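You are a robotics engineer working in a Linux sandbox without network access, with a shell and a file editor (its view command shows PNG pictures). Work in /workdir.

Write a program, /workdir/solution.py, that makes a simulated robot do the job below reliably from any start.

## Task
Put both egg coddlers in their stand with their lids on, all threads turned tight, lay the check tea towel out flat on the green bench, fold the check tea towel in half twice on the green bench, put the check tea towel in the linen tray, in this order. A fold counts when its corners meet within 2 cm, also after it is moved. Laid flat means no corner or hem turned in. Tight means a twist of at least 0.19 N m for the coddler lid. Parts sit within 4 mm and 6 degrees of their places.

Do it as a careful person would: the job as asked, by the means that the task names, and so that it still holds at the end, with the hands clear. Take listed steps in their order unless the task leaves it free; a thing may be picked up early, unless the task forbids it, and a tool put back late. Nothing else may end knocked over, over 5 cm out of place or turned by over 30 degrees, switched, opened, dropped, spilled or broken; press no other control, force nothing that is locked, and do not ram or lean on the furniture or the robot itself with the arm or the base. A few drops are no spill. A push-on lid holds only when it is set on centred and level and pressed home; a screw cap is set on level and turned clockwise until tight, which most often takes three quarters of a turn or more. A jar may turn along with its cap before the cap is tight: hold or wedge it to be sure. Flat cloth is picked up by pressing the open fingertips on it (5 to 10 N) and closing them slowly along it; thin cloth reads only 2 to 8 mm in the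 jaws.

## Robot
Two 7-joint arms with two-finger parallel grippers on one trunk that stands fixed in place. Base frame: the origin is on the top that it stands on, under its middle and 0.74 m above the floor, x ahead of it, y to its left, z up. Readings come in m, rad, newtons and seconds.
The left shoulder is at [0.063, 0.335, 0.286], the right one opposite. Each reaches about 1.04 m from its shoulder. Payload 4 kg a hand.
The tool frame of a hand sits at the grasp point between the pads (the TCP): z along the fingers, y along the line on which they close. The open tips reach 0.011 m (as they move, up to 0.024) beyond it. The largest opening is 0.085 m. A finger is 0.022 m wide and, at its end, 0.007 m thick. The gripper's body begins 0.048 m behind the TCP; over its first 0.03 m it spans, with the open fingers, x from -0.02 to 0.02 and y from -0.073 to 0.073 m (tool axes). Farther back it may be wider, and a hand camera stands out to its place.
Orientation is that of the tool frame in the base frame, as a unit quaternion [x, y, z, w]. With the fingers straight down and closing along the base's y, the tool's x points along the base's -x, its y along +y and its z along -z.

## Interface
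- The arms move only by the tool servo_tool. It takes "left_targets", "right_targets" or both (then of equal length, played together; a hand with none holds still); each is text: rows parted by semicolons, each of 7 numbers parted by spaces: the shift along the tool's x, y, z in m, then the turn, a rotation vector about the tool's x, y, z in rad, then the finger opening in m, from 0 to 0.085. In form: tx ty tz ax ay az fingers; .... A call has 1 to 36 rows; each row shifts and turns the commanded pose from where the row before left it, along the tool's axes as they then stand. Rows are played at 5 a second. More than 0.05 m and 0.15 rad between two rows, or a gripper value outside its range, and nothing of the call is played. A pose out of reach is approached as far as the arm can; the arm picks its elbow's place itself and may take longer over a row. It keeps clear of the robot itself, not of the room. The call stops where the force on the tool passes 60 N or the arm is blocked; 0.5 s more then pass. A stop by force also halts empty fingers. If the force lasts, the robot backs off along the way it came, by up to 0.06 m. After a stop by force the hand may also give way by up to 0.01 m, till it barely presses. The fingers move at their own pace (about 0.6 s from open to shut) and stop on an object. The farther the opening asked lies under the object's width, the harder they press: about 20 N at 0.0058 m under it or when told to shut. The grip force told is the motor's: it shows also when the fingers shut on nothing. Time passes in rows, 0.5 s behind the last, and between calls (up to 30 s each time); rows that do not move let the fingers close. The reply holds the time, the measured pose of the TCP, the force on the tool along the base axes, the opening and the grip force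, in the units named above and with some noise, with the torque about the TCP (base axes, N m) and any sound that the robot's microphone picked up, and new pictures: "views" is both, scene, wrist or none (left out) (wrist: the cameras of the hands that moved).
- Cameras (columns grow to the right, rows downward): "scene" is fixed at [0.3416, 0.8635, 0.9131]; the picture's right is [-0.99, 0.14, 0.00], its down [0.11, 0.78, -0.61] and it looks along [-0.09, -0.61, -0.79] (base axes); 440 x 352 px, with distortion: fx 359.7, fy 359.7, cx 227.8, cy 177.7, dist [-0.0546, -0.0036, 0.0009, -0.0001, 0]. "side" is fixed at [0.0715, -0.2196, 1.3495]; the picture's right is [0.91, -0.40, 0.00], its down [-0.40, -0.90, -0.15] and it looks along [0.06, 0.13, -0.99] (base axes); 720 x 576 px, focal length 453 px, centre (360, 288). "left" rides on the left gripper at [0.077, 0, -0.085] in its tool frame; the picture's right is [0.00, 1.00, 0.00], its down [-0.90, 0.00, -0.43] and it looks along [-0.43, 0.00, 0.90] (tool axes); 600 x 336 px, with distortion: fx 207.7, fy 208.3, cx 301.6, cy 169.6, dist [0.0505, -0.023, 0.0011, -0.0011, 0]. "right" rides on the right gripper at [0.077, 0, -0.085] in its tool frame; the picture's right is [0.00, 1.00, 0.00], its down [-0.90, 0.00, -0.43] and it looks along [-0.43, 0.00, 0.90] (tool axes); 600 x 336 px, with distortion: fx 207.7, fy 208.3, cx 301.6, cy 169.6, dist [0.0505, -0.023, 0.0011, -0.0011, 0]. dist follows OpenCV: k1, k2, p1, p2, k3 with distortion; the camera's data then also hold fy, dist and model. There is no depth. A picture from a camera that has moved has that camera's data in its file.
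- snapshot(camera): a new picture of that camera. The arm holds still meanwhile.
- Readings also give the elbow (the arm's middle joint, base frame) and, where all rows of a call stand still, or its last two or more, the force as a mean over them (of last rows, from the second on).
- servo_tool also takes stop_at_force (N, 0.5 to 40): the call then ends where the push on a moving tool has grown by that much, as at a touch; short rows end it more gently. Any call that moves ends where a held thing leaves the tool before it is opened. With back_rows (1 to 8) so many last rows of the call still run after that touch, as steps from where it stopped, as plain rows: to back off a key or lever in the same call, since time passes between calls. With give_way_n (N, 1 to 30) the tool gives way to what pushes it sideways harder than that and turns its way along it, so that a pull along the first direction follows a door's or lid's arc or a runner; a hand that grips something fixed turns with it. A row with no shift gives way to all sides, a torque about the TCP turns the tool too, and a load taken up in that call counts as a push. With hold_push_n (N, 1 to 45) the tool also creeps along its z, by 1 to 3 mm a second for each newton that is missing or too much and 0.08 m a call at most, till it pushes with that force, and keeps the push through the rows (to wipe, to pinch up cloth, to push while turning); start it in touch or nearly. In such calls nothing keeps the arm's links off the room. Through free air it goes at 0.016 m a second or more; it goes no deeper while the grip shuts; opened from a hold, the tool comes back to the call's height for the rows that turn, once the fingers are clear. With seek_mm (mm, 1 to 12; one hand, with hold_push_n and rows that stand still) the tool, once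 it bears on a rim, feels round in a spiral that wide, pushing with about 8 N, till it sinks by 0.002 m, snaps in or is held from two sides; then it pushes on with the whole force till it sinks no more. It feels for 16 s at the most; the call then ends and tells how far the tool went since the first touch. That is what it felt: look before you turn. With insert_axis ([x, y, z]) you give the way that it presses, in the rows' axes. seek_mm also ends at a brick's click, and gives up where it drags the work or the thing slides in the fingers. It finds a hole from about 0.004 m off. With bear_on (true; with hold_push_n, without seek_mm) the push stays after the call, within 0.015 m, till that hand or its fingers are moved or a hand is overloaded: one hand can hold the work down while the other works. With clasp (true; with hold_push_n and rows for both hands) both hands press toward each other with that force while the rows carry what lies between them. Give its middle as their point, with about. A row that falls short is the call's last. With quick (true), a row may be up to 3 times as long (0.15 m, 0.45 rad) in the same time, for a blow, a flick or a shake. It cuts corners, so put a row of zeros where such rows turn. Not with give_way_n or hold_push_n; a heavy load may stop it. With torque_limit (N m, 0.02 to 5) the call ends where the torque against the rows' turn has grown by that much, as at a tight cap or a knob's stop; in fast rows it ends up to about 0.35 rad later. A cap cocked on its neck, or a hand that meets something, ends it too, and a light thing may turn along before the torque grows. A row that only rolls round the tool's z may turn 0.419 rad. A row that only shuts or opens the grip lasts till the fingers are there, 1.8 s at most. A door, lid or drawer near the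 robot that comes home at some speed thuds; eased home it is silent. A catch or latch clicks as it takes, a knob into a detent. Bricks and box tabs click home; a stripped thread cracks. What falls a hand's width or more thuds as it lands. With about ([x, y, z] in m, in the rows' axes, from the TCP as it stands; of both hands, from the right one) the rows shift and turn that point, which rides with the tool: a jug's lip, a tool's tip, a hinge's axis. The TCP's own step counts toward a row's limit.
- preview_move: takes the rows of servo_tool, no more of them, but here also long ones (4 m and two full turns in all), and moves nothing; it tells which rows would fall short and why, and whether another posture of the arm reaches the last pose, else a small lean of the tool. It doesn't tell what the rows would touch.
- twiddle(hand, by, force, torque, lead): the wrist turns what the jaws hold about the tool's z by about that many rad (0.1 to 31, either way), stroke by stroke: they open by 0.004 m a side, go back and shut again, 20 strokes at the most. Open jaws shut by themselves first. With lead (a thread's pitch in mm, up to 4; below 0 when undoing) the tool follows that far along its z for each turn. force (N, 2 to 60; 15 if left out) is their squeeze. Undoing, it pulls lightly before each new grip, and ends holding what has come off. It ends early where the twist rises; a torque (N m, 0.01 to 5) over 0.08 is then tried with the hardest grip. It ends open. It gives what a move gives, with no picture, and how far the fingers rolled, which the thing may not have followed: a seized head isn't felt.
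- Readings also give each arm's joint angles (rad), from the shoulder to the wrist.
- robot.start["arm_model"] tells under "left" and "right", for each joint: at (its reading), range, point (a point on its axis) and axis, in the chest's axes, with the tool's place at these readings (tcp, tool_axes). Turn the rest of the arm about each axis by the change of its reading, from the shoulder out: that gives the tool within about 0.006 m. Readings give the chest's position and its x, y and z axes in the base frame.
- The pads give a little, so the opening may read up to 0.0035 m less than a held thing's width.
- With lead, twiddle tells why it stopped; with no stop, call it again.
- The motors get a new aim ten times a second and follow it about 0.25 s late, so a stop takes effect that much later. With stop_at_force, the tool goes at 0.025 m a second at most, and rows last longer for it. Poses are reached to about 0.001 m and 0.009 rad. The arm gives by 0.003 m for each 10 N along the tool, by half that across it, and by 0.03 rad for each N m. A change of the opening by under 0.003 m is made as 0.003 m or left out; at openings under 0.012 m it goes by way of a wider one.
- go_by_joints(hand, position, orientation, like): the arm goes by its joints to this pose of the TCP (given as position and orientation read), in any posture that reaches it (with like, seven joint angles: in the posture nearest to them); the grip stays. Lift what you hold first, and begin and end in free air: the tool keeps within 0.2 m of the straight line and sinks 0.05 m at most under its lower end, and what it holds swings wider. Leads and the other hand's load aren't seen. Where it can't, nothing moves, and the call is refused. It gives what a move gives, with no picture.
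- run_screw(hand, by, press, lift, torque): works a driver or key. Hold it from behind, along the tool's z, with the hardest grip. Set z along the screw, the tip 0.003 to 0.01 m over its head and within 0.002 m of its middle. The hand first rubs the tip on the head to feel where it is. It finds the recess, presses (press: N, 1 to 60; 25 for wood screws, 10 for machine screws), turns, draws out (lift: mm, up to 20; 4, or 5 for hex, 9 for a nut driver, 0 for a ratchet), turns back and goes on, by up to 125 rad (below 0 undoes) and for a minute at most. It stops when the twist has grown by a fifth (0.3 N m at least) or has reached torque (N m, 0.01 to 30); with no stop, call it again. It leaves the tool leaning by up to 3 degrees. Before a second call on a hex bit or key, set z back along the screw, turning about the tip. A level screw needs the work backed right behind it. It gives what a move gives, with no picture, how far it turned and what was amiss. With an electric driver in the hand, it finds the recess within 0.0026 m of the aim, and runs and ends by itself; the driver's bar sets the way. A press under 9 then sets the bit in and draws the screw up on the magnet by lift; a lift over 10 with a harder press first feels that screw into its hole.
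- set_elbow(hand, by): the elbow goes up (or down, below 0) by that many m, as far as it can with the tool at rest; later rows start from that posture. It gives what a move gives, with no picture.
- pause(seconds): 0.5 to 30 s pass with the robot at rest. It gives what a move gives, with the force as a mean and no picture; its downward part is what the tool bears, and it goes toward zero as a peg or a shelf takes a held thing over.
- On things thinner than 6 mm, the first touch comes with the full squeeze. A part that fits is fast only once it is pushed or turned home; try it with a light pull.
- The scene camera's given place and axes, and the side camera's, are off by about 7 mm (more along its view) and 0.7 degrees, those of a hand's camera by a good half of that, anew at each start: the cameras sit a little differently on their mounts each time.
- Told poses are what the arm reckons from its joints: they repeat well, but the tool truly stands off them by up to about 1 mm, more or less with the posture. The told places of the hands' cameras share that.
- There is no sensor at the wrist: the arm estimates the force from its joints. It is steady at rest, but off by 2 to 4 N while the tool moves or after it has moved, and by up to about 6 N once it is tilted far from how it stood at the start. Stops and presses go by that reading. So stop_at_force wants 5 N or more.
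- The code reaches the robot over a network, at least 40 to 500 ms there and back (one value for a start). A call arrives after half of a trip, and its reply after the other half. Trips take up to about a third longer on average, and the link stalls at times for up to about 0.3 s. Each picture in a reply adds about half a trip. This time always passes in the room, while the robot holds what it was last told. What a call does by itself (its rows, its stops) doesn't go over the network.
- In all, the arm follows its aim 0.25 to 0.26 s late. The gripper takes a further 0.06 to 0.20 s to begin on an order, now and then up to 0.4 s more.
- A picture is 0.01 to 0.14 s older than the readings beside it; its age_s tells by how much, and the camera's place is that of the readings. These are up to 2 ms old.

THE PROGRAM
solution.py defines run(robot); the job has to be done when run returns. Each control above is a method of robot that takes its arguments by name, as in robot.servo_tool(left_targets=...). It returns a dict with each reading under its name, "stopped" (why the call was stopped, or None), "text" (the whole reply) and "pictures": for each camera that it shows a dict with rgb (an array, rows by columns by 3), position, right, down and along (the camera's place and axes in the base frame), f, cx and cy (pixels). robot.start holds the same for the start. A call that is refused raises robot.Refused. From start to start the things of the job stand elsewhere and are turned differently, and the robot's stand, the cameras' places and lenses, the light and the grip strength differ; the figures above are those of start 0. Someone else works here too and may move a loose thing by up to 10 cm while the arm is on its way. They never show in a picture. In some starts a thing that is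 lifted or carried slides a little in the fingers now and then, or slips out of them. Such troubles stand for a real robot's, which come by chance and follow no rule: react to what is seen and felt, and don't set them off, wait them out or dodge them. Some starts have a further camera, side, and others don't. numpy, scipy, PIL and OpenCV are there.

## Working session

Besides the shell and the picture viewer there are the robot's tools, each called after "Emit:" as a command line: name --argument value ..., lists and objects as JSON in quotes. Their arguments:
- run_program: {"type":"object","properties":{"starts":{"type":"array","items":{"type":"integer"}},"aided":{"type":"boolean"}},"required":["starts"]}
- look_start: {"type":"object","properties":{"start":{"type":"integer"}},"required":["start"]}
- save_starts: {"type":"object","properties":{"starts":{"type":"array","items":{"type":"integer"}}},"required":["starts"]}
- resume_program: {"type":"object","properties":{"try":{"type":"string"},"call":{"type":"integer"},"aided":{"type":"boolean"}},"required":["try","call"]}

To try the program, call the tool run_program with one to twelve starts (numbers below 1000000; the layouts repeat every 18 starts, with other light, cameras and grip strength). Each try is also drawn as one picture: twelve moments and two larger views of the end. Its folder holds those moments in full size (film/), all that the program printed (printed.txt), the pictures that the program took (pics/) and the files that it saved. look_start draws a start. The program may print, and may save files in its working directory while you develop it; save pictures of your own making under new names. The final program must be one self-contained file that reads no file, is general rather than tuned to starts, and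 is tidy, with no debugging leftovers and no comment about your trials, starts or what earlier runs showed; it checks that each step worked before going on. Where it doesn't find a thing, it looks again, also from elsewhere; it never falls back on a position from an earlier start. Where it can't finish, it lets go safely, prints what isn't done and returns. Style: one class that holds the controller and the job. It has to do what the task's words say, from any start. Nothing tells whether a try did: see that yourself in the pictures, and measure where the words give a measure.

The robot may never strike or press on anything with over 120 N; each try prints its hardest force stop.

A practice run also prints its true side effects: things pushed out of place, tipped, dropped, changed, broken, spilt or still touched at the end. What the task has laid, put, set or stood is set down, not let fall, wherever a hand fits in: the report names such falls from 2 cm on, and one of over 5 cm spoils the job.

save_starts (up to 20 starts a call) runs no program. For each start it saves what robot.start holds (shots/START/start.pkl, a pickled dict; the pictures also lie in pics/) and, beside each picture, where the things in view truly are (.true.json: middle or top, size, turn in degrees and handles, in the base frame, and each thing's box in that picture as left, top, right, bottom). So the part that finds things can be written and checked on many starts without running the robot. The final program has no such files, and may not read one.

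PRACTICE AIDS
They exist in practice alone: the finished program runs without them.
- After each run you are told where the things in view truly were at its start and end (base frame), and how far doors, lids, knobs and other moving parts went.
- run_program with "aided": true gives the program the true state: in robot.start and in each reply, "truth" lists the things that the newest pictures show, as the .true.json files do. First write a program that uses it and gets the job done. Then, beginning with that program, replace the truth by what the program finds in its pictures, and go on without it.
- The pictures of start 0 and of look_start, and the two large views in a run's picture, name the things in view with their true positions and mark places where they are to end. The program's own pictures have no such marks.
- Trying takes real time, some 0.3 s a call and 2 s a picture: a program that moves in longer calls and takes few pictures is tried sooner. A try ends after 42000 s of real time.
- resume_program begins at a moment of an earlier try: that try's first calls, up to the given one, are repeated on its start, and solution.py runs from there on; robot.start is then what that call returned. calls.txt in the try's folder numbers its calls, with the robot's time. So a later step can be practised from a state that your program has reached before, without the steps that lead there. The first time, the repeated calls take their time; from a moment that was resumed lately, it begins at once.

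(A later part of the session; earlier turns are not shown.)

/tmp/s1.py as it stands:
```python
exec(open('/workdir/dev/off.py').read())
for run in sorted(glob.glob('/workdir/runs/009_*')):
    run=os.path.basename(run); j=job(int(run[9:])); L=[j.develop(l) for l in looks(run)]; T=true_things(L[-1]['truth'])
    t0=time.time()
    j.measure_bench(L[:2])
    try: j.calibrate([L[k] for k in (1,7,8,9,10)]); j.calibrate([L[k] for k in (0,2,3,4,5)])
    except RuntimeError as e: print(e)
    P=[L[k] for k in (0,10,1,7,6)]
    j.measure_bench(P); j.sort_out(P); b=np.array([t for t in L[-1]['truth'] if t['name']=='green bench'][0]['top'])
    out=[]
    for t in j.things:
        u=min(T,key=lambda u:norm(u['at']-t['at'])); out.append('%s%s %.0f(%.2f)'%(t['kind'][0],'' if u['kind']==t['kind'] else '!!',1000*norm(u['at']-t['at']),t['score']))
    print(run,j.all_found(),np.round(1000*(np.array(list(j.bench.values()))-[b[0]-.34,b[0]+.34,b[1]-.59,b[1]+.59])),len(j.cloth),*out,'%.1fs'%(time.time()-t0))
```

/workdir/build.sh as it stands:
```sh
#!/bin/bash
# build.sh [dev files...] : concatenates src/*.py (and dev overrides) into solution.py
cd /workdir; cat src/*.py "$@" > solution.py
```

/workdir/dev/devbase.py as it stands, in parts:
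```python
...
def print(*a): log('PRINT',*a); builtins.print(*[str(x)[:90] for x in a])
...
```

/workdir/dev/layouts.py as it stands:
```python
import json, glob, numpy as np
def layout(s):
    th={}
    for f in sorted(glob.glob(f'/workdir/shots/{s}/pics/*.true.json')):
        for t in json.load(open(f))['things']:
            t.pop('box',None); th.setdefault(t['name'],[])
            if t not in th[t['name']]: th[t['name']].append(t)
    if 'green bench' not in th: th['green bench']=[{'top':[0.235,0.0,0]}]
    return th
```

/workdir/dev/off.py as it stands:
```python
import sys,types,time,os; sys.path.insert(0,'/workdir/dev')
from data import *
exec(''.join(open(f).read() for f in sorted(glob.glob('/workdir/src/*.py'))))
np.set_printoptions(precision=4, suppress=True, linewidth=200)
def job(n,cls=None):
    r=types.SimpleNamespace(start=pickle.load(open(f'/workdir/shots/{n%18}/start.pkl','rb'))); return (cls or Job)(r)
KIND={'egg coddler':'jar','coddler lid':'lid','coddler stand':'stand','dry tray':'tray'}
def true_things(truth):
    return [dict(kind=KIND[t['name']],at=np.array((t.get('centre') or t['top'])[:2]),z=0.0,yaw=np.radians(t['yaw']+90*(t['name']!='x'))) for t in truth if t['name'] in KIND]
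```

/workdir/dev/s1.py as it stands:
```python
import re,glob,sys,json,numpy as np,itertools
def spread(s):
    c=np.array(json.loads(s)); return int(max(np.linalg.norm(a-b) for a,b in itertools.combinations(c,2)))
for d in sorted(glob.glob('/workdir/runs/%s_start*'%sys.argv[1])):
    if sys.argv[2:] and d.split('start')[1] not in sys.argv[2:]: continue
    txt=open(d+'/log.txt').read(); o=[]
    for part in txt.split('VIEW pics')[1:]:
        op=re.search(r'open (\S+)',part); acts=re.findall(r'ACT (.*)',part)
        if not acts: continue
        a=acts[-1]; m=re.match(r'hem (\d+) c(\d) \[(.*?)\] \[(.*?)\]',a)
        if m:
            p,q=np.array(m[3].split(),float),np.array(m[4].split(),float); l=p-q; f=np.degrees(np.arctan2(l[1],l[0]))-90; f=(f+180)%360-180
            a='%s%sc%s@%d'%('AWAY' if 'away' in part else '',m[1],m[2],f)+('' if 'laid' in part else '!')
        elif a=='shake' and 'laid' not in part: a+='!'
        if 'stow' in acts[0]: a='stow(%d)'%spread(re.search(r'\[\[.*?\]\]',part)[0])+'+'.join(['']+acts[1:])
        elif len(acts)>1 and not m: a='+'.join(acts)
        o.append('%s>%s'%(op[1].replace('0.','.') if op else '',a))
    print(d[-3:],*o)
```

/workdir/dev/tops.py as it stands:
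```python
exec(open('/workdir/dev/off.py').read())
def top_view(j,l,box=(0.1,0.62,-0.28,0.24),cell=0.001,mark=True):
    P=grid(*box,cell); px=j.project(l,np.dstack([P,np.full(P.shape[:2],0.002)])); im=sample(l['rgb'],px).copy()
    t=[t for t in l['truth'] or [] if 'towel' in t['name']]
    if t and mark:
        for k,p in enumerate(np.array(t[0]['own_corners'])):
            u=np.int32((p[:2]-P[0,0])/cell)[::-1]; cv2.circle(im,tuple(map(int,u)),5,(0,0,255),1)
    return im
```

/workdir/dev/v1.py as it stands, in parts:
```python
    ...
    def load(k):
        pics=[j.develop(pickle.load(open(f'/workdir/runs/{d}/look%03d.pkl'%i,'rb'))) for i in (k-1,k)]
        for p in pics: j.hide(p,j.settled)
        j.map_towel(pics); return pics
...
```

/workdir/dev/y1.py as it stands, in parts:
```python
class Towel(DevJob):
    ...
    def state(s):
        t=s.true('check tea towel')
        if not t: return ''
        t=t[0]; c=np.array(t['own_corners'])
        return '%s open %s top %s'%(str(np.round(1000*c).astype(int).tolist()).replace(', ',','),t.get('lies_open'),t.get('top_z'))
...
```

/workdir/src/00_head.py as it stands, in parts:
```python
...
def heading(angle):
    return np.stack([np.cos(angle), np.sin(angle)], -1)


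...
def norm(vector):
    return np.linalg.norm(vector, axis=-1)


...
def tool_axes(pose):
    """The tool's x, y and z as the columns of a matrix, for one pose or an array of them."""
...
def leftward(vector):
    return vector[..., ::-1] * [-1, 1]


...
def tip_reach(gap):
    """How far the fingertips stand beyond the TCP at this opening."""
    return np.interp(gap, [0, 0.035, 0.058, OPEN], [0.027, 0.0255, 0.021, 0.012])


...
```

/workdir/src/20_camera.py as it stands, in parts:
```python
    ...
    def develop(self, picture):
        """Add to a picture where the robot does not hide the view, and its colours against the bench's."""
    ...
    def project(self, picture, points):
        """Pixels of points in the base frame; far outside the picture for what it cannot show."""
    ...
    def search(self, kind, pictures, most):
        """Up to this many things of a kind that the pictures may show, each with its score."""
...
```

```bash
cd /workdir; ./build.sh dev/devbase.py; cat dev/t7.py; python3 - <<'P'
import pickle,glob
for f in sorted(glob.glob('/workdir/runs/036_start199/look*.pkl'))[:48]:
    q=pickle.load(open(f,'rb')); print(f[-7:-4],q['call'],q['hand'][0],q['pose'][:4].round(2),end=' | ')
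P
```

```text
exec(open('/workdir/dev/tops.py').read())
from layouts import layout
def show(j,pics,lab,box=None):
    c=j.cloth.mean(0) if len(j.cloth) else np.array([.3,0]); box=box or (0.08,0.6,c[1]-.28,c[1]+.28); cell=0.0016
    P=grid(*box,cell); acc=0;n=0
    for l in pics:
        px=j.project(l,np.dstack([P,np.full(P.shape[:2],0.002)])); w=(sample(l['seen'],px)>0.99)[...,None]; acc=acc+sample(l['rgb'],px)*np.float32(w); n=n+w
    im=np.uint8(acc/np.maximum(n,1)).copy(); U=lambda p:tuple(map(int,((p[:2]-P[0,0])/cell)[::-1].round()))
    m=np.uint8(j.towel_at('cloth',P)>0.5); cv2.drawContours(im,cv2.findContours(m,0,1)[0],-1,(0,90,0),1)
    for d in j.dots(): cv2.circle(im,U(d),2,(0,0,0),-1)
    for row,cs in j.hems():
        cv2.polylines(im,[np.int32([U(d) for d in row])],False,(0,0,255),2)
        for d,k in zip(row[[0,-1]],cs):
            if k: cv2.circle(im,U(d),6,(255,255,0),2)
    return im
def bench(j,n):
    b=layout(n%18)['green bench'][0]['top']; j.bench=dict(back=b[0]-.34,front=b[0]+.34,right=b[1]-.59,left=b[1]+.59)
if __name__=='__main__':
    ims=[];lab=[]
    for d,idx in [('012_start72',[0]),('012_start72',[5]),('012_start72',[6]),('012_start73',[3]),('012_start76',[0]),('012_start76',[3]),('012_start80',[0]),('012_start80',[3]),('012_start81',[3]),('012_start82',[0]),('012_start82',[3]),('012_start87',[6]),('012_start87',[8]),('012_start90',[4]),('013_start87',[0,1]),('015_start87',[0,1]),('015_start87',[2,3]),('020_start87',[0,1]),('020_start87',[4,5]),('020_start87',[8])]:
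        n=int(d.split('start')[1]); L=looks(d); j=job(n); bench(j,n); pics=[j.develop(dict(L[i])) for i in idx]
        j.map_towel(pics); ims.append(show(j,pics,d)); c,s=j.outline(); lab.append(d[:3]+' %d %s %d'%(n,np.int32(1000*norm(c-np.roll(c,-1,0))),1000*s))
    sheet(ims,5,labels=lab)
001 2 r [ 0.38 -0.33  0.33  0.  ] | 002 4 l [ 0.38  0.33  0.33 -0.  ] | 003 6 r [ 0.3  -0.03  0.2  -0.68] | 004 8 r [ 0.33 -0.03  0.2   0.83] | 005 10 r [ 0.34 -0.07  0.2   2.33] | 006 13 r [ 0.3  -0.17  0.2   1.42] | 007 16 l [ 0.34 -0.03  0.2  -2.47] | 008 18 l [ 0.33 -0.06  0.2  -0.97] | 009 20 l [ 0.29 -0.05  0.2  -0.06] | 010 22 l [ 0.32  0.07  0.2  -1.58] | 011 23 r [ 0.38 -0.38  0.33  0.  ] | 012 25 l [ 0.32  0.14  0.33 -1.57] | 013 27 l [ 0.4   0.3   0.33 -0.01] | 014 29 l [0.3  0.3  0.33 1.57] | 015 31 l [0.24 0.54 0.33 1.57] | 016 33 l [ 0.34  0.35  0.11 -0.79] | 017 38 l [ 0.37  0.2   0.11 -1.31] | 018 46 l [0.39 0.14 0.17 0.6 ] | 019 59 l [0.38 0.14 0.17 0.6 ] | 020 72 l [ 0.39  0.14  0.17 -0.76] | 021 85 l [ 0.39  0.13  0.16 -1.84] | 022 90 l [0.34 0.22 0.12 2.87] | 023 99 l [0.15 0.21 0.12 2.1 ] | 024 125 l [0.15 0.21 0.12 2.09] | 025 137 l [0.23 0.38 0.11 3.14] | 026 142 l [ 0.18 -0.02  0.12  1.84] | 027 166 l [ 0.23  0.38  0.11 -2.88] | 028 169 r [ 0.38 -0.38  0.33  0.  ] | 029 173 l [ 0.32  0.14  0.33 -1.57] | 030 175 l [0.4  0.3  0.33 0.  ] | 031 177 l [0.3  0.3  0.33 1.57] | 032 179 l [0.24 0.54 0.33 1.57] | 033 181 l [0.12 0.62 0.25 1.57] | 034 183 l [0.42 0.5  0.25 0.  ] | 035 185 l [0.42 0.1  0.25 0.  ] | 036 187 l [0.3  0.5  0.22 0.8 ] | 037 189 l [ 0.28  0.12  0.22 -0.8 ] | 038 191 l [ 0.36 -0.12  0.3  -1.57] | 039 194 r [ 0.38 -0.38  0.33  0.  ] | 040 196 l [ 0.32  0.14  0.33 -1.56] | 041 198 l [ 0.4   0.3   0.33 -0.  ] | 042 200 l [0.3  0.3  0.33 1.57] | 043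 202 l [0.24 0.54 0.33 1.57] | 044 204 l [0.12 0.62 0.25 1.57] | 045 206 l [0.42 0.5  0.25 0.01] | 046 208 l [ 0.42  0.1   0.25 -0.  ] | 047 210 l [0.3  0.5  0.22 0.8 ] | 048 212 l [ 0.28  0.12  0.22 -0.8 ] | 
```

```bash
cd /workdir; cat dev/tops.py | head -40; cat > /tmp/a.py <<'P'
exec(open('/workdir/dev/t7.py').read().split("if __name__")[0])
d='036_start199'; st=pickle.load(open(f'/workdir/runs/{d}/state.pkl','rb')) if os.path.exists(f'/workdir/runs/{d}/state.pkl') else None
j=job(199); j.bench={'back':-.155,'front':.525,'right':-.64,'left':.536}
j.mount={'right':np.array([-3.375,1.7766,-1.3554,1.9694,-3.256,.2174])/1000,'left':np.array([1.8232,2.7584,.098,-5.4361,9.1856,-2.7521])/1000}
L=[pickle.load(open(f'/workdir/runs/{d}/look%03d.pkl'%i,'rb')) for i in range(28,39)]
pics=[j.develop(dict(l)) for l in L]
print([ (t['name'],t.get('centre'),t.get('tilt')) for t in L[-1]['truth'] if 'coddler' in t['name']])
j.things=[]
for k in ('lid',):
    for n in (5,8,11): print(n,[(t['at'].round(3),round(t['score'],2)) for t in j.search(k,pics[:n],7)])
ims=[]
for p in pics:
    u,v=j.project(p,np.array([.267,.08,.01])).astype(int)
    if 20<u<580 and 20<v<316:
        big=cv2.copyMakeBorder(p['rgb'],60,60,60,60,0); g=cv2.copyMakeBorder(np.uint8(255*p['grey']*p['seen']),60,60,60,60,0)
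        ims.append(np.vstack([cv2.resize(big[v:v+120,u:u+120],None,fx=2,fy=2),cv2.resize(np.dstack([g[v:v+120,u:u+120]]*3),None,fx=2,fy=2)]))
cv2.imwrite('/workdir/view/a.png',np.hstack(ims)[...,::-1])
P
python3 /tmp/a.py
```

```text
exec(open('/workdir/dev/off.py').read())
def top_view(j,l,box=(0.1,0.62,-0.28,0.24),cell=0.001,mark=True):
    P=grid(*box,cell); px=j.project(l,np.dstack([P,np.full(P.shape[:2],0.002)])); im=sample(l['rgb'],px).copy()
    t=[t for t in l['truth'] or [] if 'towel' in t['name']]
    if t and mark:
        for k,p in enumerate(np.array(t[0]['own_corners'])):
            u=np.int32((p[:2]-P[0,0])/cell)[::-1]; cv2.circle(im,tuple(map(int,u)),5,(0,0,255),1)
    return im
[('coddler stand', [0.286, 0.205, 0.01], 0), ('egg coddler', [0.281, 0.24, 0.041], 0), ('egg coddler', [0.159, 0.037, 0.029], 0), ('coddler lid', [0.267, 0.08, 0.019], 130), ('coddler lid', [0.281, 0.24, 0.079], 0)]
5 [(array([0.156, 0.035]), np.float32(0.16)), (array([0.277, 0.247]), np.float32(0.12)), (array([ 0.237, -0.026]), np.float32(0.14)), (array([ 0.397, -0.105]), np.float32(0.06)), (array([0.386, 0.012]), np.float32(0.11)), (array([0.341, 0.047]), np.float32(0.12)), (array([0.376, 0.041]), np.float32(0.12))]
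8 [(array([0.156, 0.038]), np.float32(0.22)), (array([0.276, 0.243]), np.float32(0.13)), (array([ 0.398, -0.105]), np.float32(0.06)), (array([ 0.237, -0.026]), np.float32(0.13)), (array([0.339, 0.047]), np.float32(0.11)), (array([0.386, 0.013]), np.float32(0.1)), (array([0.376, 0.041]), np.float32(0.1))]
11 [(array([0.156, 0.038]), np.float32(0.2)), (array([0.278, 0.248]), np.float32(0.12)), (array([ 0.404, -0.116]), np.float32(0.1)), (array([ 0.233, -0.03 ]), np.float32(0.11)), (array([0.386, 0.013]), np.float32(0.1)), (array([0.342, 0.048]), np.float32(0.1)), (array([ 0.354, -0.132]), np.float32(0.06))]
```

View /workdir/view/a.png

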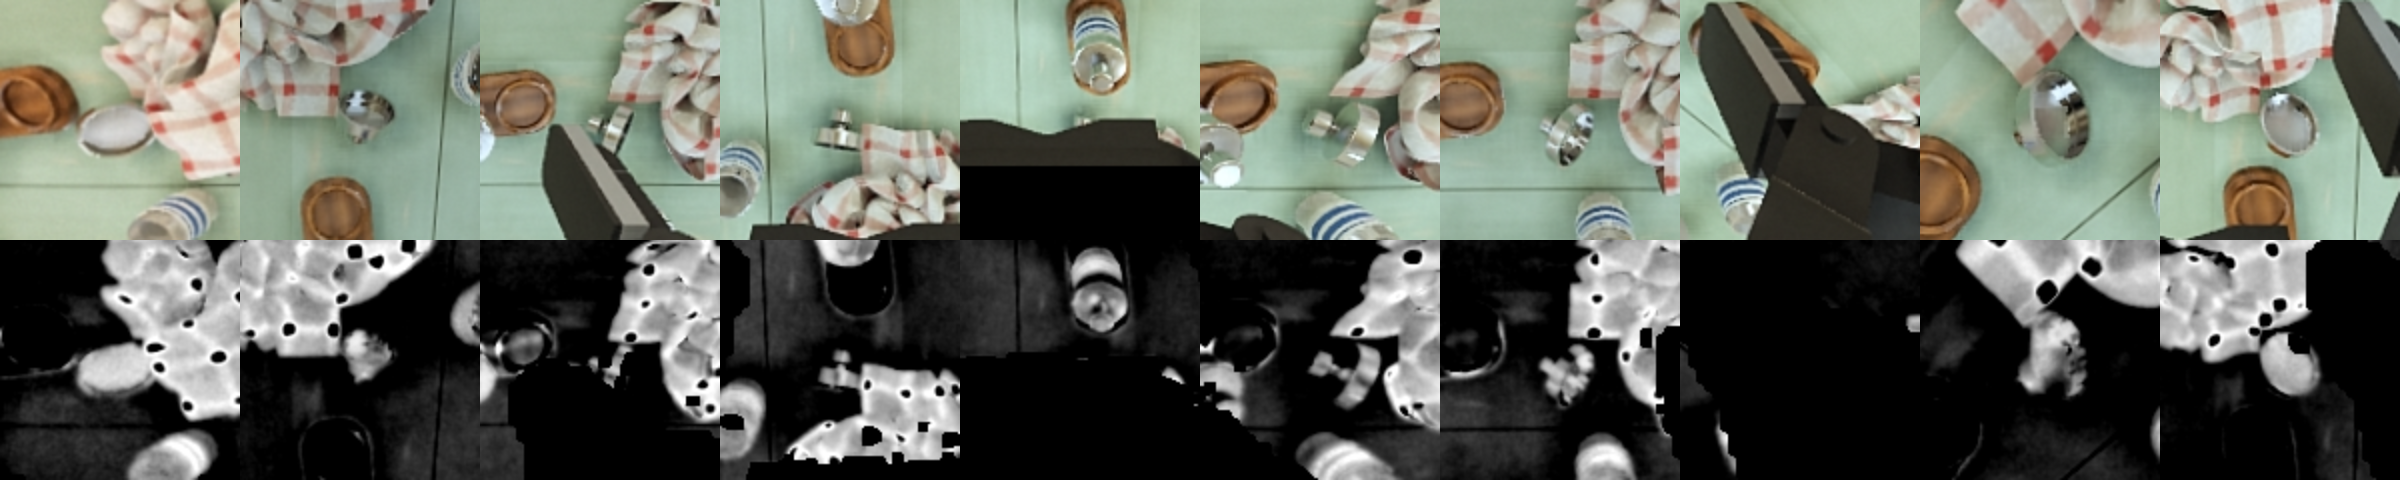

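```bash
cd /workdir; python3 - <<'P'
import pickle,glob
for i in list(range(15,30)):
    q=pickle.load(open('/workdir/runs/036_start199/look%03d.pkl'%i,'rb')); print(i,q['call'],[(t['name'][-3:],t['centre'],t.get('tilt')) for t in q['truth'] if t['name'] in('coddler lid','egg coddler')])
P
awk '/survey/{n++} n==1' runs/036_start199/log.txt | tail -22 | cut -c1-220; sed -n '122,170p' runs/036_start199/calls.txt | cut -c1-110 | awk 'NR%1==0' | head -50
```

```text
15 31 [('ler', [0.385, 0.14, 0.029], 0), ('ler', [0.151, 0.212, 0.029], 0), ('lid', [0.225, 0.377, 0.018], 0), ('lid', [0.338, 0.357, 0.018], 0)]
16 33 [('ler', [0.385, 0.14, 0.029], 0), ('ler', [0.151, 0.212, 0.029], 0), ('lid', [0.225, 0.377, 0.018], 0), ('lid', [0.338, 0.357, 0.018], 0)]
17 38 [('ler', [0.385, 0.14, 0.029], 0), ('ler', [0.151, 0.212, 0.029], 0), ('lid', [0.225, 0.377, 0.018], 0), ('lid', [0.368, 0.199, 0.088], 0)]
18 46 [('ler', [0.386, 0.14, 0.029], 0), ('ler', [0.151, 0.212, 0.029], 0), ('lid', [0.225, 0.377, 0.018], 0), ('lid', [0.386, 0.14, 0.07], 0)]
19 59 [('ler', [0.386, 0.139, 0.029], 0), ('ler', [0.151, 0.212, 0.029], 0), ('lid', [0.225, 0.377, 0.018], 0), ('lid', [0.386, 0.139, 0.068], 0)]
20 72 [('ler', [0.386, 0.137, 0.029], 0), ('ler', [0.151, 0.212, 0.029], 0), ('lid', [0.225, 0.377, 0.018], 0), ('lid', [0.386, 0.137, 0.067], 0)]
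21 85 [('ler', [0.39, 0.137, 0.029], 0), ('ler', [0.151, 0.212, 0.029], 0), ('lid', [0.225, 0.377, 0.018], 0), ('lid', [0.39, 0.137, 0.067], 0)]
22 90 [('ler', [0.341, 0.224, 0.062], 0), ('ler', [0.151, 0.212, 0.029], 0), ('lid', [0.225, 0.377, 0.018], 0), ('lid', [0.341, 0.224, 0.1], 0)]
23 99 [('ler', [0.281, 0.24, 0.041], 0), ('ler', [0.151, 0.212, 0.029], 0), ('lid', [0.225, 0.377, 0.018], 0), ('lid', [0.281, 0.24, 0.079], 0)]
24 125 [('ler', [0.281, 0.24, 0.041], 0), ('ler', [0.146, 0.22, 0.029], 0), ('lid', [0.225, 0.377, 0.018], 0), ('lid', [0.281, 0.24, 0.079], 0)]
25 137 [('ler', [0.281, 0.24, 0.041], 0), ('ler', [0.161, 0.039, 0.029], 0), ('lid', [0.225, 0.377, 0.018], 0), ('lid', [0.281, 0.24, 0.079], 0)]
26 142 [('ler', [0.281, 0.24, 0.041], 0), ('ler', [0.161, 0.039, 0.029], 0), ('lid', [0.175, -0.011, 0.082], 0), ('lid', [0.281, 0.24, 0.079], 0)]
27 166 [('ler', [0.281, 0.24, 0.041], 0), ('ler', [0.159, 0.037, 0.029], 0), ('lid', [0.267, 0.08, 0.019], 130), ('lid', [0.281, 0.24, 0.079], 0)]
28 169 [('ler', [0.281, 0.24, 0.041], 0), ('ler', [0.159, 0.037, 0.029], 0), ('lid', [0.267, 0.08, 0.019], 130), ('lid', [0.281, 0.24, 0.079], 0)]
29 173 [('ler', [0.281, 0.24, 0.041], 0), ('ler', [0.159, 0.037, 0.029], 0), ('lid', [0.267, 0.08, 0.019], 130), ('lid', [0.281, 0.24, 0.079], 0)]
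[132] 251s set down -0.0003 [ 0.1614  0.0362  0.0521  1.831   0.3509 -0.0043] gap 0.0528 32.9 F [-0.4, 2.2, 3.7] Mz 0.09 jar [0.161, 0.039, 0.029] 0 lid [0.281, 0.24, 0.079] tilt 0 rel 31
  [137] locate pic 25 lid [-0.2  0.1] (0.49)
  [142] locate pic 26 jar [-0.2 -0.4] (0.25)
  [145] stopped: stopped in row 3 (left hand): the force on the tool changed by as much as was asked; the commanded pose now li
[145] 275s rim 0.0128 [0.1618 0.0325 0.109  1.8314 0.3498 0.    ] gap 0.0215 32.9 F [-1.3, 1.9, 0.2] Mz 0.12 jar [0.161, 0.039, 0.029] 0 lid [0.158, 0.044, 0.075] tilt 2 rel 338
[146] 276s set down 0.0116 [ 0.1612  0.0347  0.1078  1.832   0.3522 -0.0033] gap 0.0215 33.0 F [-0.4, 4.8, 9.8] Mz 0.15 jar [0.161, 0.039, 0.029] 0 lid [0.158, 0.046, 0.074] tilt 7 rel 338
  [148] stopped: stopped in row 4 (left hand): the force on the tool changed by as much as was asked; the commanded pose now li
[148] 279s rim 0.0108 [0.1611 0.0358 0.107  1.8319 0.355  0.0065] gap 0.0215 32.4 F [0.5, 1.2, 0.5] Mz 0.17 jar [0.161, 0.039, 0.029] 0 lid [0.158, 0.046, 0.073] tilt 10 rel 338
[149] 281s set down 0.0090 [0.1611 0.0378 0.1052 1.831  0.3529 0.0026] gap 0.0215 32.2 F [-0.2, 3.3, 11.2] Mz 0.17 jar [0.161, 0.039, 0.029] 0 lid [0.158, 0.046, 0.072] tilt 16 rel 337
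  [151] stopped: stopped in row 5 (left hand): the force on the tool changed by as much as was asked; the commanded pose now li
[151] 283s rim 0.0106 [0.1628 0.0298 0.1068 1.8305 0.3434 0.0054] gap 0.0215 32.8 F [-0.2, 1.1, 0.1] Mz 0.21 jar [0.16, 0.037, 0.029] 0 lid [0.16, 0.041, 0.073] tilt 8 rel 333
[152] 285s set down 0.0097 [0.1627 0.0304 0.1059 1.8303 0.345  0.0067] gap 0.0215 32.9 F [1.4, 0.0, 8.6] Mz 0.19 jar [0.16, 0.037, 0.029] 0 lid [0.159, 0.041, 0.072] tilt 8 rel 333
  [154] stopped: stopped in row 4 (left hand): the force on the tool changed by as much as was asked; the commanded pose now li
[154] 287s rim 0.0119 [ 0.1598  0.0335  0.1081  1.8335  0.3539 -0.0023] gap 0.0215 33.4 F [0.1, 1.3, -0.2] Mz 0.04 jar [0.159, 0.037, 0.029] 0 lid [0.157, 0.044, 0.075] tilt 9 rel 333
[155] 289s set down 0.0104 [ 0.1588  0.0344  0.1066  1.8343  0.3548 -0.0069] gap 0.0215 33.0 F [1.5, 1.9, 10.1] Mz 0.1 jar [0.159, 0.037, 0.029] 0 lid [0.156, 0.045, 0.073] tilt 11 rel 333
  [157] stopped: stopped in row 3 (left hand): the force on the tool changed by as much as was asked; the commanded pose now li
[157] 291s rim 0.0157 [0.1649 0.034  0.1119 1.8397 0.3472 0.0018] gap 0.0215 32.5 F [0.0, 2.2, 0.9] Mz -0.03 jar [0.159, 0.037, 0.029] 0 lid [0.162, 0.045, 0.078] tilt 8 rel 332
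[158] 293s set down 0.0129 [0.1648 0.0346 0.1091 1.8368 0.3486 0.0108] gap 0.0215 32.6 F [0.7, 0.9, 9.4] Mz 0.13 jar [0.159, 0.038, 0.029] 1 lid [0.161, 0.046, 0.075] tilt 6 rel 332
  [159] stopped: stopped in row 6 (left hand): the held thing left the tool; the commanded pose is now the measured one
  [166] locate pic 27 lid [-56.2 137.1] (0.00)
PRINT Trying again: the lid is not where it was.
   unwind left
122 236.3 s servo_tool
123 237.5 s servo_tool
124 238.9 s servo_tool
125 239.0 s snapshot
126 240.4 s servo_tool
127 242.5 s servo_tool
128 244.2 s servo_tool
129 247.2 s servo_tool
130 248.1 s servo_tool
131 248.9 s servo_tool
132 250.8 s servo_tool
133 251.9 s servo_tool
134 252.9 s servo_tool
135 255.2 s set_elbow
136 258.8 s servo_tool
137 259.0 s snapshot
138 260.4 s servo_tool
139 262.4 s servo_tool
140 263.7 s servo_tool
141 271.2 s servo_tool
142 271.3 s snapshot
143 272.7 s servo_tool
144 273.5 s servo_tool
145 274.9 s servo_tool
146 276.5 s servo_tool
147 277.3 s servo_tool
148 279.0 s servo_tool
149 280.6 s servo_tool
150 281.8 s servo_tool
151 283.3 s servo_tool
152 285.0 s servo_tool
153 285.8 s servo_tool
154 287.3 s servo_tool
155 288.9 s servo_tool
156 289.8 s servo_tool
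157 291.1 s servo_tool
158 292.7 s servo_tool
159 294.4 s servo_tool
160 302.2 s servo_tool
161 310.1 s servo_tool
162 313.9 s servo_tool
163 315.1 s servo_tool
164 316.6 s servo_tool
165 318.3 s servo_tool
166 318.5 s snapshot
167 319.4 s servo_tool
168 320.6 s servo_tool
169 320.7 s snapshot
170 324.5 s servo_tool
```

```bash
cd /workdir; cat > dev/slides.py <<'P'
import pickle,glob,sys,numpy as np
exec(open('/workdir/src/00_head.py').read())
for d in sorted(glob.glob('/workdir/runs/%s_start*'%sys.argv[1])):
    out=[]
    for f in sorted(glob.glob(d+'/look*.pkl'))[10:45]:
        q=pickle.load(open(f,'rb'))
        if q['hand']!='left' or not .018<q['gaps']['left']<.0245 or not q['truth']: continue
        p=q['pose']; A=tool_axes(p)
        l=min([t for t in q['truth'] if t['name']=='coddler lid'],key=lambda t:norm(np.array(t['centre'])-p[:3]))
        pad=p[:3]+(tip_reach(.0236)-.009)*A[:,2]; o=np.array(l['centre'])-pad
        out.append('%s t%d g%.1f'%(np.int32(np.round(1000*np.array([o[:2]@heading(p[3]),o[:2]@leftward(heading(p[3])),o[2]]))).tolist(),l['tilt'],1000*q['gaps']['left']))
    print(d[-3:],' | '.join(out))
P
python3 dev/slides.py 030; python3 dev/slides.py 036; grep -a -c "slipped out" runs/03[06]_start*/log.txt | grep -v ":0"; grep -a "PRINT" runs/03[06]_start*/log.txt | grep -v -E "tray cannot|cannot be found" | cut -c1-130 | sort | uniq -c
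```

```text
t18 [1, 0, -7] t0 g23.7 | [2, 0, -11] t1 g23.9 | [1, 0, -10] t0 g23.7 | [0, 0, -10] t1 g23.7
t21 [0, -1, -7] t0 g24.0 | [4, 0, -10] t1 g23.6 | [1, 0, -7] t0 g24.0 | [0, 0, -8] t1 g23.6
t23 [0, 0, -7] t0 g23.5 | [3, 0, -7] t1 g23.5 | [2, 1, -7] t1 g23.5 | [5, 0, -7] t1 g23.5
t24 [0, 0, -7] t0 g23.5 | [2, 1, -8] t1 g23.5 | [1, 0, -6] t0 g23.5 | [-1, 0, -8] t0 g23.5
t28 [1, 0, -7] t5 g23.7 | [9, 0, -7] t1 g23.7 | [0, 0, -8] t0 g23.7 | [5, -1, -7] t1 g23.7
t31 [0, 0, -7] t0 g23.6 | [-2, 0, -8] t1 g23.6 | [-1, 0, -10] t1 g23.6 | [2, 0, -8] t0 g23.6
t32 [0, 0, -7] t0 g23.6 | [-2, 1, -7] t0 g24.0 | [0, -1, -7] t0 g23.6 | [7, 0, -7] t0 g23.6
t34 [-1, -1, -7] t0 g23.6 | [-4, 0, -16] t3 g22.8 | [4, 0, -7] t2 g23.6 | [3, 0, -7] t1 g23.6 | [1, -1, -8] t0 g23.6
t35 [0, 1, -7] t0 g23.7 | [3, -1, -7] t0 g23.7 | [0, 0, -7] t1 g23.7 | [2, 1, -7] t1 g23.7
t37 [1, 0, -7] t0 g23.5 | [8, 0, -8] t0 g24.1 | [-10, 0, -7] t1 g23.5 | [1, -1, -10] t0 g24.1 | [4, 1, -6] t5 g23.5
t45 [0, 0, -6] t4 g23.6 | [-4, 0, -7] t1 g23.6 | [0, 0, -10] t4 g23.6 | [1, -1, -8] t1 g23.6
t51 [0, 0, -6] t0 g23.6 | [-3, 0, -11] t1 g23.6 | [0, 0, -7] t1 g24.0 | [2, 0, -9] t1 g24.0
199 [-1, 0, -7] t0 g23.8 | [0, 0, -7] t0 g23.8 | [7, 0, -18] t0 g21.5
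200 [-1, 1, -7] t4 g23.6 | [0, 0, -8] t1 g23.6 | [1, 0, -11] t0 g23.6 | [1, 0, -8] t0 g24.0
202 [2, 0, -7] t0 g23.6 | [1, 0, -11] t0 g23.9 | [0, 0, -7] t1 g23.9 | [0, 1, -10] t0 g23.6
203 [1, 0, -7] t1 g24.1 | [0, 0, -7] t1 g23.7 | [0, 0, -7] t0 g23.7 | [-1, 0, -7] t0 g23.7
204 [1, 0, -7] t0 g23.5 | [0, 0, -7] t0 g23.5 | [0, 0, -7] t0 g24.0 | [0, 0, -6] t0 g23.5
205 [1, 0, -6] t0 g23.6 | [0, 0, -7] t1 g24.0 | [1, 0, -8] t0 g23.6 | [0, 0, -7] t0 g23.6
206 [1, 0, -7] t0 g23.6 | [0, -1, -9] t1 g23.6 | [0, 0, -6] t3 g23.6 | [-1, 0, -7] t0 g23.6
209 [0, 0, -8] t0 g23.9 | [0, -1, -7] t1 g23.6 | [0, 0, -7] t0 g23.6 | [-1, 0, -7] t0 g23.9
210 [-1, 0, -7] t0 g23.5 | [-3, -1, -9] t0 g23.5 | [-1, 1, -8] t1 g23.5 | [0, -1, -10] t0 g23.5
212 [0, 0, -7] t1 g23.7 | [-2, 1, -7] t0 g23.7 | [-1, 0, -7] t0 g23.7 | [-1, 1, -7] t1 g23.7
214 [0, 0, -8] t0 g23.5 | [-1, 1, -8] t1 g23.5 | [1, 0, -6] t1 g23.5 | [1, 0, -8] t1 g24.0
215 [-1, 0, -7] t0 g23.7 | [-2, 0, -8] t0 g23.7 | [0, 0, -8] t0 g24.0 | [-1, 0, -8] t0 g24.0
runs/036_start205/log.txt:1
      1 runs/030_start28/log.txt:PRINT Trying again: the grip on the jar failed.
      1 runs/030_start28/log.txt:PRINT Trying again: the robot refused servo_tool: the controller broke the call off; the robot may have m
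      1 runs/030_start31/log.txt:PRINT Trying again: the grip on the jar failed.
      1 runs/030_start34/log.txt:PRINT Trying again: the coddler does not go into its place.
      1 runs/030_start34/log.txt:PRINT Trying again: the left hand did not arrive: out of reach.
      1 runs/030_start37/log.txt:PRINT Trying again: the coddler does not go into its place.
      1 runs/030_start37/log.txt:PRINT Trying again: the grip on the lid failed.
      1 runs/030_start45/log.txt:PRINT Trying again: the grip on the jar failed.
      1 runs/036_start199/log.txt:PRINT Stopped, because the coddlers keep going wrong. Not done: closing the coddlers and standing them i
      1 runs/036_start199/log.txt:PRINT Trying again: the lid is not where it was.
      1 runs/036_start200/log.txt:PRINT Stopped, because the towel keeps going wrong. Not done: spreading and folding the towel and puttin
      1 runs/036_start205/log.txt:PRINT Stopped, because the towel keeps going wrong. Not done: spreading and folding the towel and puttin
      1 runs/036_start205/log.txt:PRINT Trying again: the lid slipped out of the fingers.
      1 runs/036_start210/log.txt:PRINT Trying again: the grip on the lid failed.
      1 runs/036_start212/log.txt:PRINT Trying again: the jar is not where it was.
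```

```bash
cd /workdir; python3 dev/v1.py 036 204 210 212 2>&1 | tail -3
```

```text
(no output)
```

View /workdir/view/a.png

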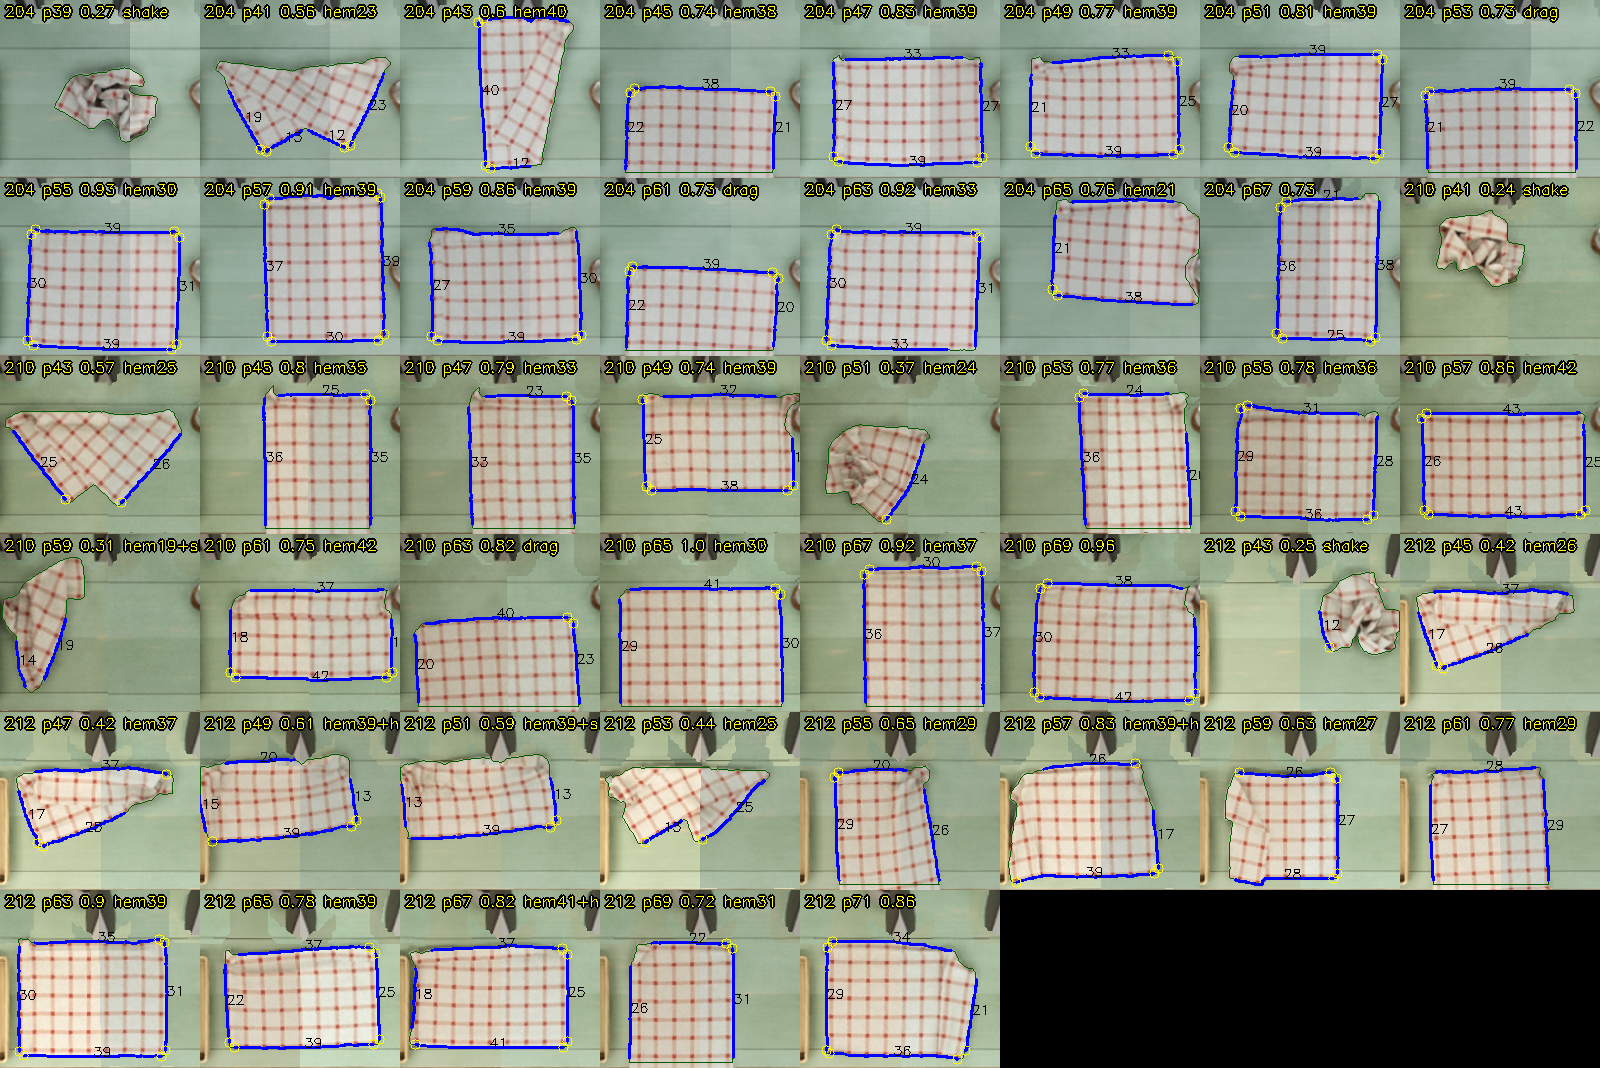

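```bash
cd /workdir; for n in 204 212; do echo == $n; grep -a -E "VIEW|ACT|away|sides|room" runs/036_start$n/log.txt | sed -E 's/^\[[0-9]+\] //; s/ +/ /g; s/twist.*//' | grep -v "sides" | cut -c1-150 | sed -n '3,62p'; done
```

```text
== 204
374s VIEW pics 37 [[450,-4,9],[367,15,1],[339,-24,1],[397,-267,1]] open 0.27 top 0.053
374s VIEW pics 39 [[450,-4,9],[367,15,1],[339,-24,1],[397,-267,1]] open 0.27 top 0.053
 ACT shake
 room [ 0.0092 -0.0217 0.0092 0.0092] 
421s VIEW pics 41 [[509,-8,1],[279,107,1],[519,-244,1],[296,-373,11]] open 0.56 top 0.033
 ACT hem 23 c1 [ 0.4988 -0.005 ] [0.3036 0.0848]
 room [ 0.0084 -0.0335 -0.0616 -0.0616] 
461s VIEW pics 43 [[186,-198,7],[229,28,35],[472,-162,2],[561,-179,2]] open 0.6 top 0.043
 ACT hem 40 c2 [ 0.1666 -0.1991] [ 0.5516 -0.18 ]
 away
 room [-0.1317 0.0008 -0.1317 0.0006] 
 away
506s VIEW pics 45 [[613,-311,-58],[346,-301,17],[354,63,1],[592,52,-79]] open 0.74 top 0.017
 ACT hem 38 c2 [0.352 0.0492] [ 0.344 -0.3189]
 room [0.008 0.008 0.0095 0.0095] 
553s VIEW pics 47 [[539,-289,8],[247,-296,8],[257,76,1],[543,82,3]] open 0.83 top 0.028
 ACT hem 39 c2 [ 0.542 -0.3085] [0.544 0.0684]
 room [0.009 0.009 0.009 0.009] 
589s VIEW pics 49 [[293,-281,14],[518,-298,1],[521,72,1],[287,61,3]] open 0.77 top 0.026
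 ACT hem 39 c2 [ 0.5195 -0.3155] [0.522 0.0569]
 room [0.0092 0.0092 0.0092 0.0092] 
628s VIEW pics 51 [[515,-300,4],[302,-320,1],[284,80,5],[535,71,1]] open 0.81 top 0.025
 ACT hem 39 c2 [ 0.518 -0.3184] [0.5347 0.0585]
 away
 room [0.0239 0.0239 0.0239 0.0239] 
 away
662s VIEW pics 53 [[607,-298,-71],[355,-312,3],[348,61,3],[590,62,-76]] open 0.73 top 0.012
 ACT drag
676s VIEW pics 55 [[555,-304,3],[247,-301,5],[253,72,1],[569,65,1]] open 0.93 top 0.011
 ACT hem 30 c2 [ 0.2595 -0.3273] [ 0.5442 -0.3365]
 room [-0.0791 -0.0791 0.0056 -0.0035] 
726s VIEW pics 57 [[183,-236,22],[173,77,17],[540,83,3],[545,-231,1]] open 0.91 top 0.022
 ACT hem 39 c2 [0.529 0.0856] [0.1576 0.0766]
 room [ 0.0092 -0.1895 0.0092 -0.1895] 
771s VIEW pics 59 [[538,-293,11],[247,-296,12],[240,64,4],[542,77,1]] open 0.86 top 0.023
 ACT hem 39 c2 [ 0.5441 -0.3114] [0.542 0.0663]
 away
 room [0.0239 0.0239 0.0239 0.0239] 
 away
810s VIEW pics 61 [[608,-311,-60],[349,-301,11],[367,71,1],[595,44,-90]] open 0.73 top 0.013
 ACT drag
823s VIEW pics 63 [[551,-309,4],[248,-299,7],[256,73,1],[572,61,1]] open 0.92 top 0.012
 ACT hem 33 c1 [ 0.558 -0.3268] [ 0.57 -0.0127]
 room [0.008 0.008 0.008 0.008] 
868s VIEW pics 65 [[200,-221,14],[423,-242,1],[446,123,7],[233,65,3]] open 0.76 top 0.031
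 ACT hem 21 c1 [ 0.2076 -0.262 ] [ 0.4057 -0.27 ]
 room [-0.0743 -0.0743 -0.0397 0.0088] 
907s VIEW pics 67 [[187,47,34],[199,-188,1],[537,-201,3],[542,22,3]] open 0.73 top 0.035
== 212
378s VIEW pics 41 [[304,303,3],[213,316,1],[193,248,53],[327,124,2]] open 0.25 top 0.069
378s VIEW pics 43 [[304,303,3],[213,316,1],[193,248,53],[327,124,2]] open 0.25 top 0.069
 ACT shake
 room [-0.0162 -0.0521 -0.0162 0.0076] 
433s VIEW pics 45 [[201,210,34],[218,240,2],[372,-131,1],[241,-120,2]] open 0.42 top 0.04
 ACT hem 26 c1 [ 0.3688 -0.1148] [0.2771 0.1133]
 room [ 0.0084 -0.0039 0.0084 0.0084] 
457s VIEW pics 47 [[212,209,35],[227,237,2],[370,-130,3],[247,-116,2]] open 0.42 top 0.043
 ACT hem 37 c1 [0.1737 0.2194] [ 0.1675 -0.1364]
 room [0.0069 0.0069 0.0071 0.0071] 
492s VIEW pics 49 [[185,177,12],[312,192,4],[360,-206,35],[241,-197,27]] open 0.61 top 0.044
 ACT hem 39 c2 [ 0.354 -0.1978] [0.3139 0.1777]
 away
 room [-0.018 -0.018 -0.018 -0.018] 
 room [-0.018 -0.018 -0.018 -0.018] 
 ACT hem 19 c0 [0.1359 0.0161] [ 0.1444 -0.1616]
 room [-0.0074 -0.0049 -0.0559 -0.0178] 
 ACT shake
 room [-0.0297 -0.0297 -0.0297 -0.0297] 
 room [-0.0297 -0.0297 -0.0297 -0.0297] 
 room [-0.0297 -0.0297 -0.0297 -0.0297] 
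 room [-0.0297 -0.0297 -0.0297 -0.0297] 
 room [-0.0296 -0.0296 -0.0296 -0.0296] 
 room [-0.0296 -0.0296 -0.0296 -0.0296] 
 room [-0.0115 -0.0115 -0.0115 -0.0115] 
 room [-0.0147 -0.0147 -0.1481 -0.1481] 
 room [-0.0147 -0.0147 -0.1481 -0.1481] 
 room [-0.0147 -0.0147 -0.1481 -0.1481] 
 room [-0.0056 -0.0056 -0.0056 -0.0056] 
 room [0.0069 0.0069 0.0069 0.0069] 
518s VIEW pics 51 [[186,170,20],[313,192,3],[351,-206,36],[230,-195,6]] open 0.59 top 0.044
 ACT hem 39 c2 [ 0.348 -0.1994] [0.3165 0.1741]
 room [-0.0038 -0.0038 -0.0038 -0.0038] 
 ACT shake
 room [-0.0126 -0.0126 -0.0126 -0.0126] 
 room [-0.0126 -0.0126 -0.0126 -0.0126] 
 room [-0.0126 -0.0126 -0.0126 -0.0126] 
 room [-0.0126 -0.0126 -0.0126 -0.0126] 
 room [-0.0088 -0.0088 -0.1462 -0.1462] 
 room [-0.0088 -0.0088 -0.1462 -0.1462] 
 room [-0.0065 -0.0065 -0.1458 -0.1458] 
 room [-0.0065 -0.0065 -0.1458 -0.1458] 
 room [0.008 0.008 0.008 0.008] 
558s VIEW pics 53 [[358,24,1],[181,228,17],[364,-128,1],[254,-175,6]] open 0.44 top 0.041
 ACT hem 25 c1 [0.3502 0.0447] [0.1919 0.2141]
 room [ 0.008 -0.0294 -0.029 -0.029 ] 
599s VIEW pics 55 [[201,-135,3],[206,108,24],[489,117,-29],[495,-117,-69]] open 0.65 top 0.033
 ACT hem 29 c1 [ 0.1812 -0.138 ] [ 0.4595 -0.126 ]
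 room [-0.1221 -0.1221 0.0085 0.0085] 
641s VIEW pics 57 [[161,117,13],[441,196,2],[464,-204,1],[250,-188,1]] open 0.83 top 0.025
 ACT hem 39 c2 [ 0.4652 -0.1856] [0.442 0.1848]
 room [-0.013 -0.013 -0.013 -0.013] 
 ACT hem 26 c1 [0.1434 0.1342] [ 0.1594 -0.1101]
 room [ 0.008 0.008 -0.0054 0.008 ] 
685s VIEW pics 59 [[168,101,3],[453,109,6],[471,-65,4],[290,-136,1]] open 0.63 top 0.03
 ACT hem 27 c2 [0.4418 0.14 ] [0.184 0.138]
 room [ 0.0088 -0.1192 0.0088 -0.1192] 
747s VIEW pics 61 [[186,-159,25],[180,148,20],[498,173,-52],[481,-130,-65]] open 0.77 top 0.031
 ACT hem 29 c0 [0.4598 0.17 ] [0.1875 0.1558]
 room [ 0.0083 -0.1192 0.0083 -0.1192] 
```

```bash
cd /workdir; python3 dev/s1.py 030 | sed -E 's/>fold1.*/>FOLD/' | cut -c1-260; python3 dev/v1.py 036 214 215 200 2>&1 | tail -3
```

```text
t18 .24>shake .34>26c1@-167 .68>39c1@134 .9>AWAY42c2@-179 .82>drag .99>FOLD
t21 .26>shake! .27>shake .55>25c1@-117 .77>36c1@92 .97>AWAY41c2@179 .81>drag 1.0>FOLD
t23 .26>shake .56>27c1@-117 .81>38c2@91 .8>37c1@178 .89>AWAY42c2@179 .81>drag 1.0>FOLD
t24 .27>shake! .28>shake .54>24c1@168 .55>hem 20 c1 [ 0.5012 -0.0091] [0.3418 0.0895]+shake .53>24c1@-119 .75>37c1@92 .86>36c1@-178 .83>AWAY40c2@179 .78>drag .98>41c2@0 .96>FOLD
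t28 .27>shake .32>20c1@-165 .58>29c2@-149 .81>32c1@-92 .84>39c2@-179 .83>39c2@179 .89>AWAY42c2@-178 .82>drag 1.0>FOLD
t31 .25>shake .49>28c2@-177 .52>25c1@-111! .44>20c0@40 .57>22c1@85 .8>34c1@91 .87>AWAY42c2@179 .81>drag 1.0>FOLD
t32 .25>shake .42>38c2@-158 .44>19c1@162 .41>22c1@-94 .72>32c0@-88 .88>drag .88>AWAY41c2@-177 .67>drag .99>FOLD
t34 .27>shake .53>19c1@115! .27>shake .39>shake .39>19c1@147 .63>27c0@-87 .77>34c2@-178 .79>38c2@175 .76>38c2@176 .79>38c2@176
t35 .23>shake .46>32c1@-162 .51>22c1@-112 .88>36c1@-91 .91>AWAY42c2@178 .82>drag .99>FOLD
t37 .27>shake! .16>shake .34>23c1@-153 .45>24c0@128 .66>25c2@83 .85>36c1@89 .93>AWAY42c2@-179 .79>drag .99>FOLD
t45 .25>shake .6>25c1@-110 .99>41c1@90 .96>AWAY42c2@-179 .82>drag 1.0>FOLD
t51 .23>shake! .23>shake .33>24c1@-171 .56>33c1@138 .59>27c2@-93 .87>AWAY41c2@-90 .78>drag .99>FOLD
```

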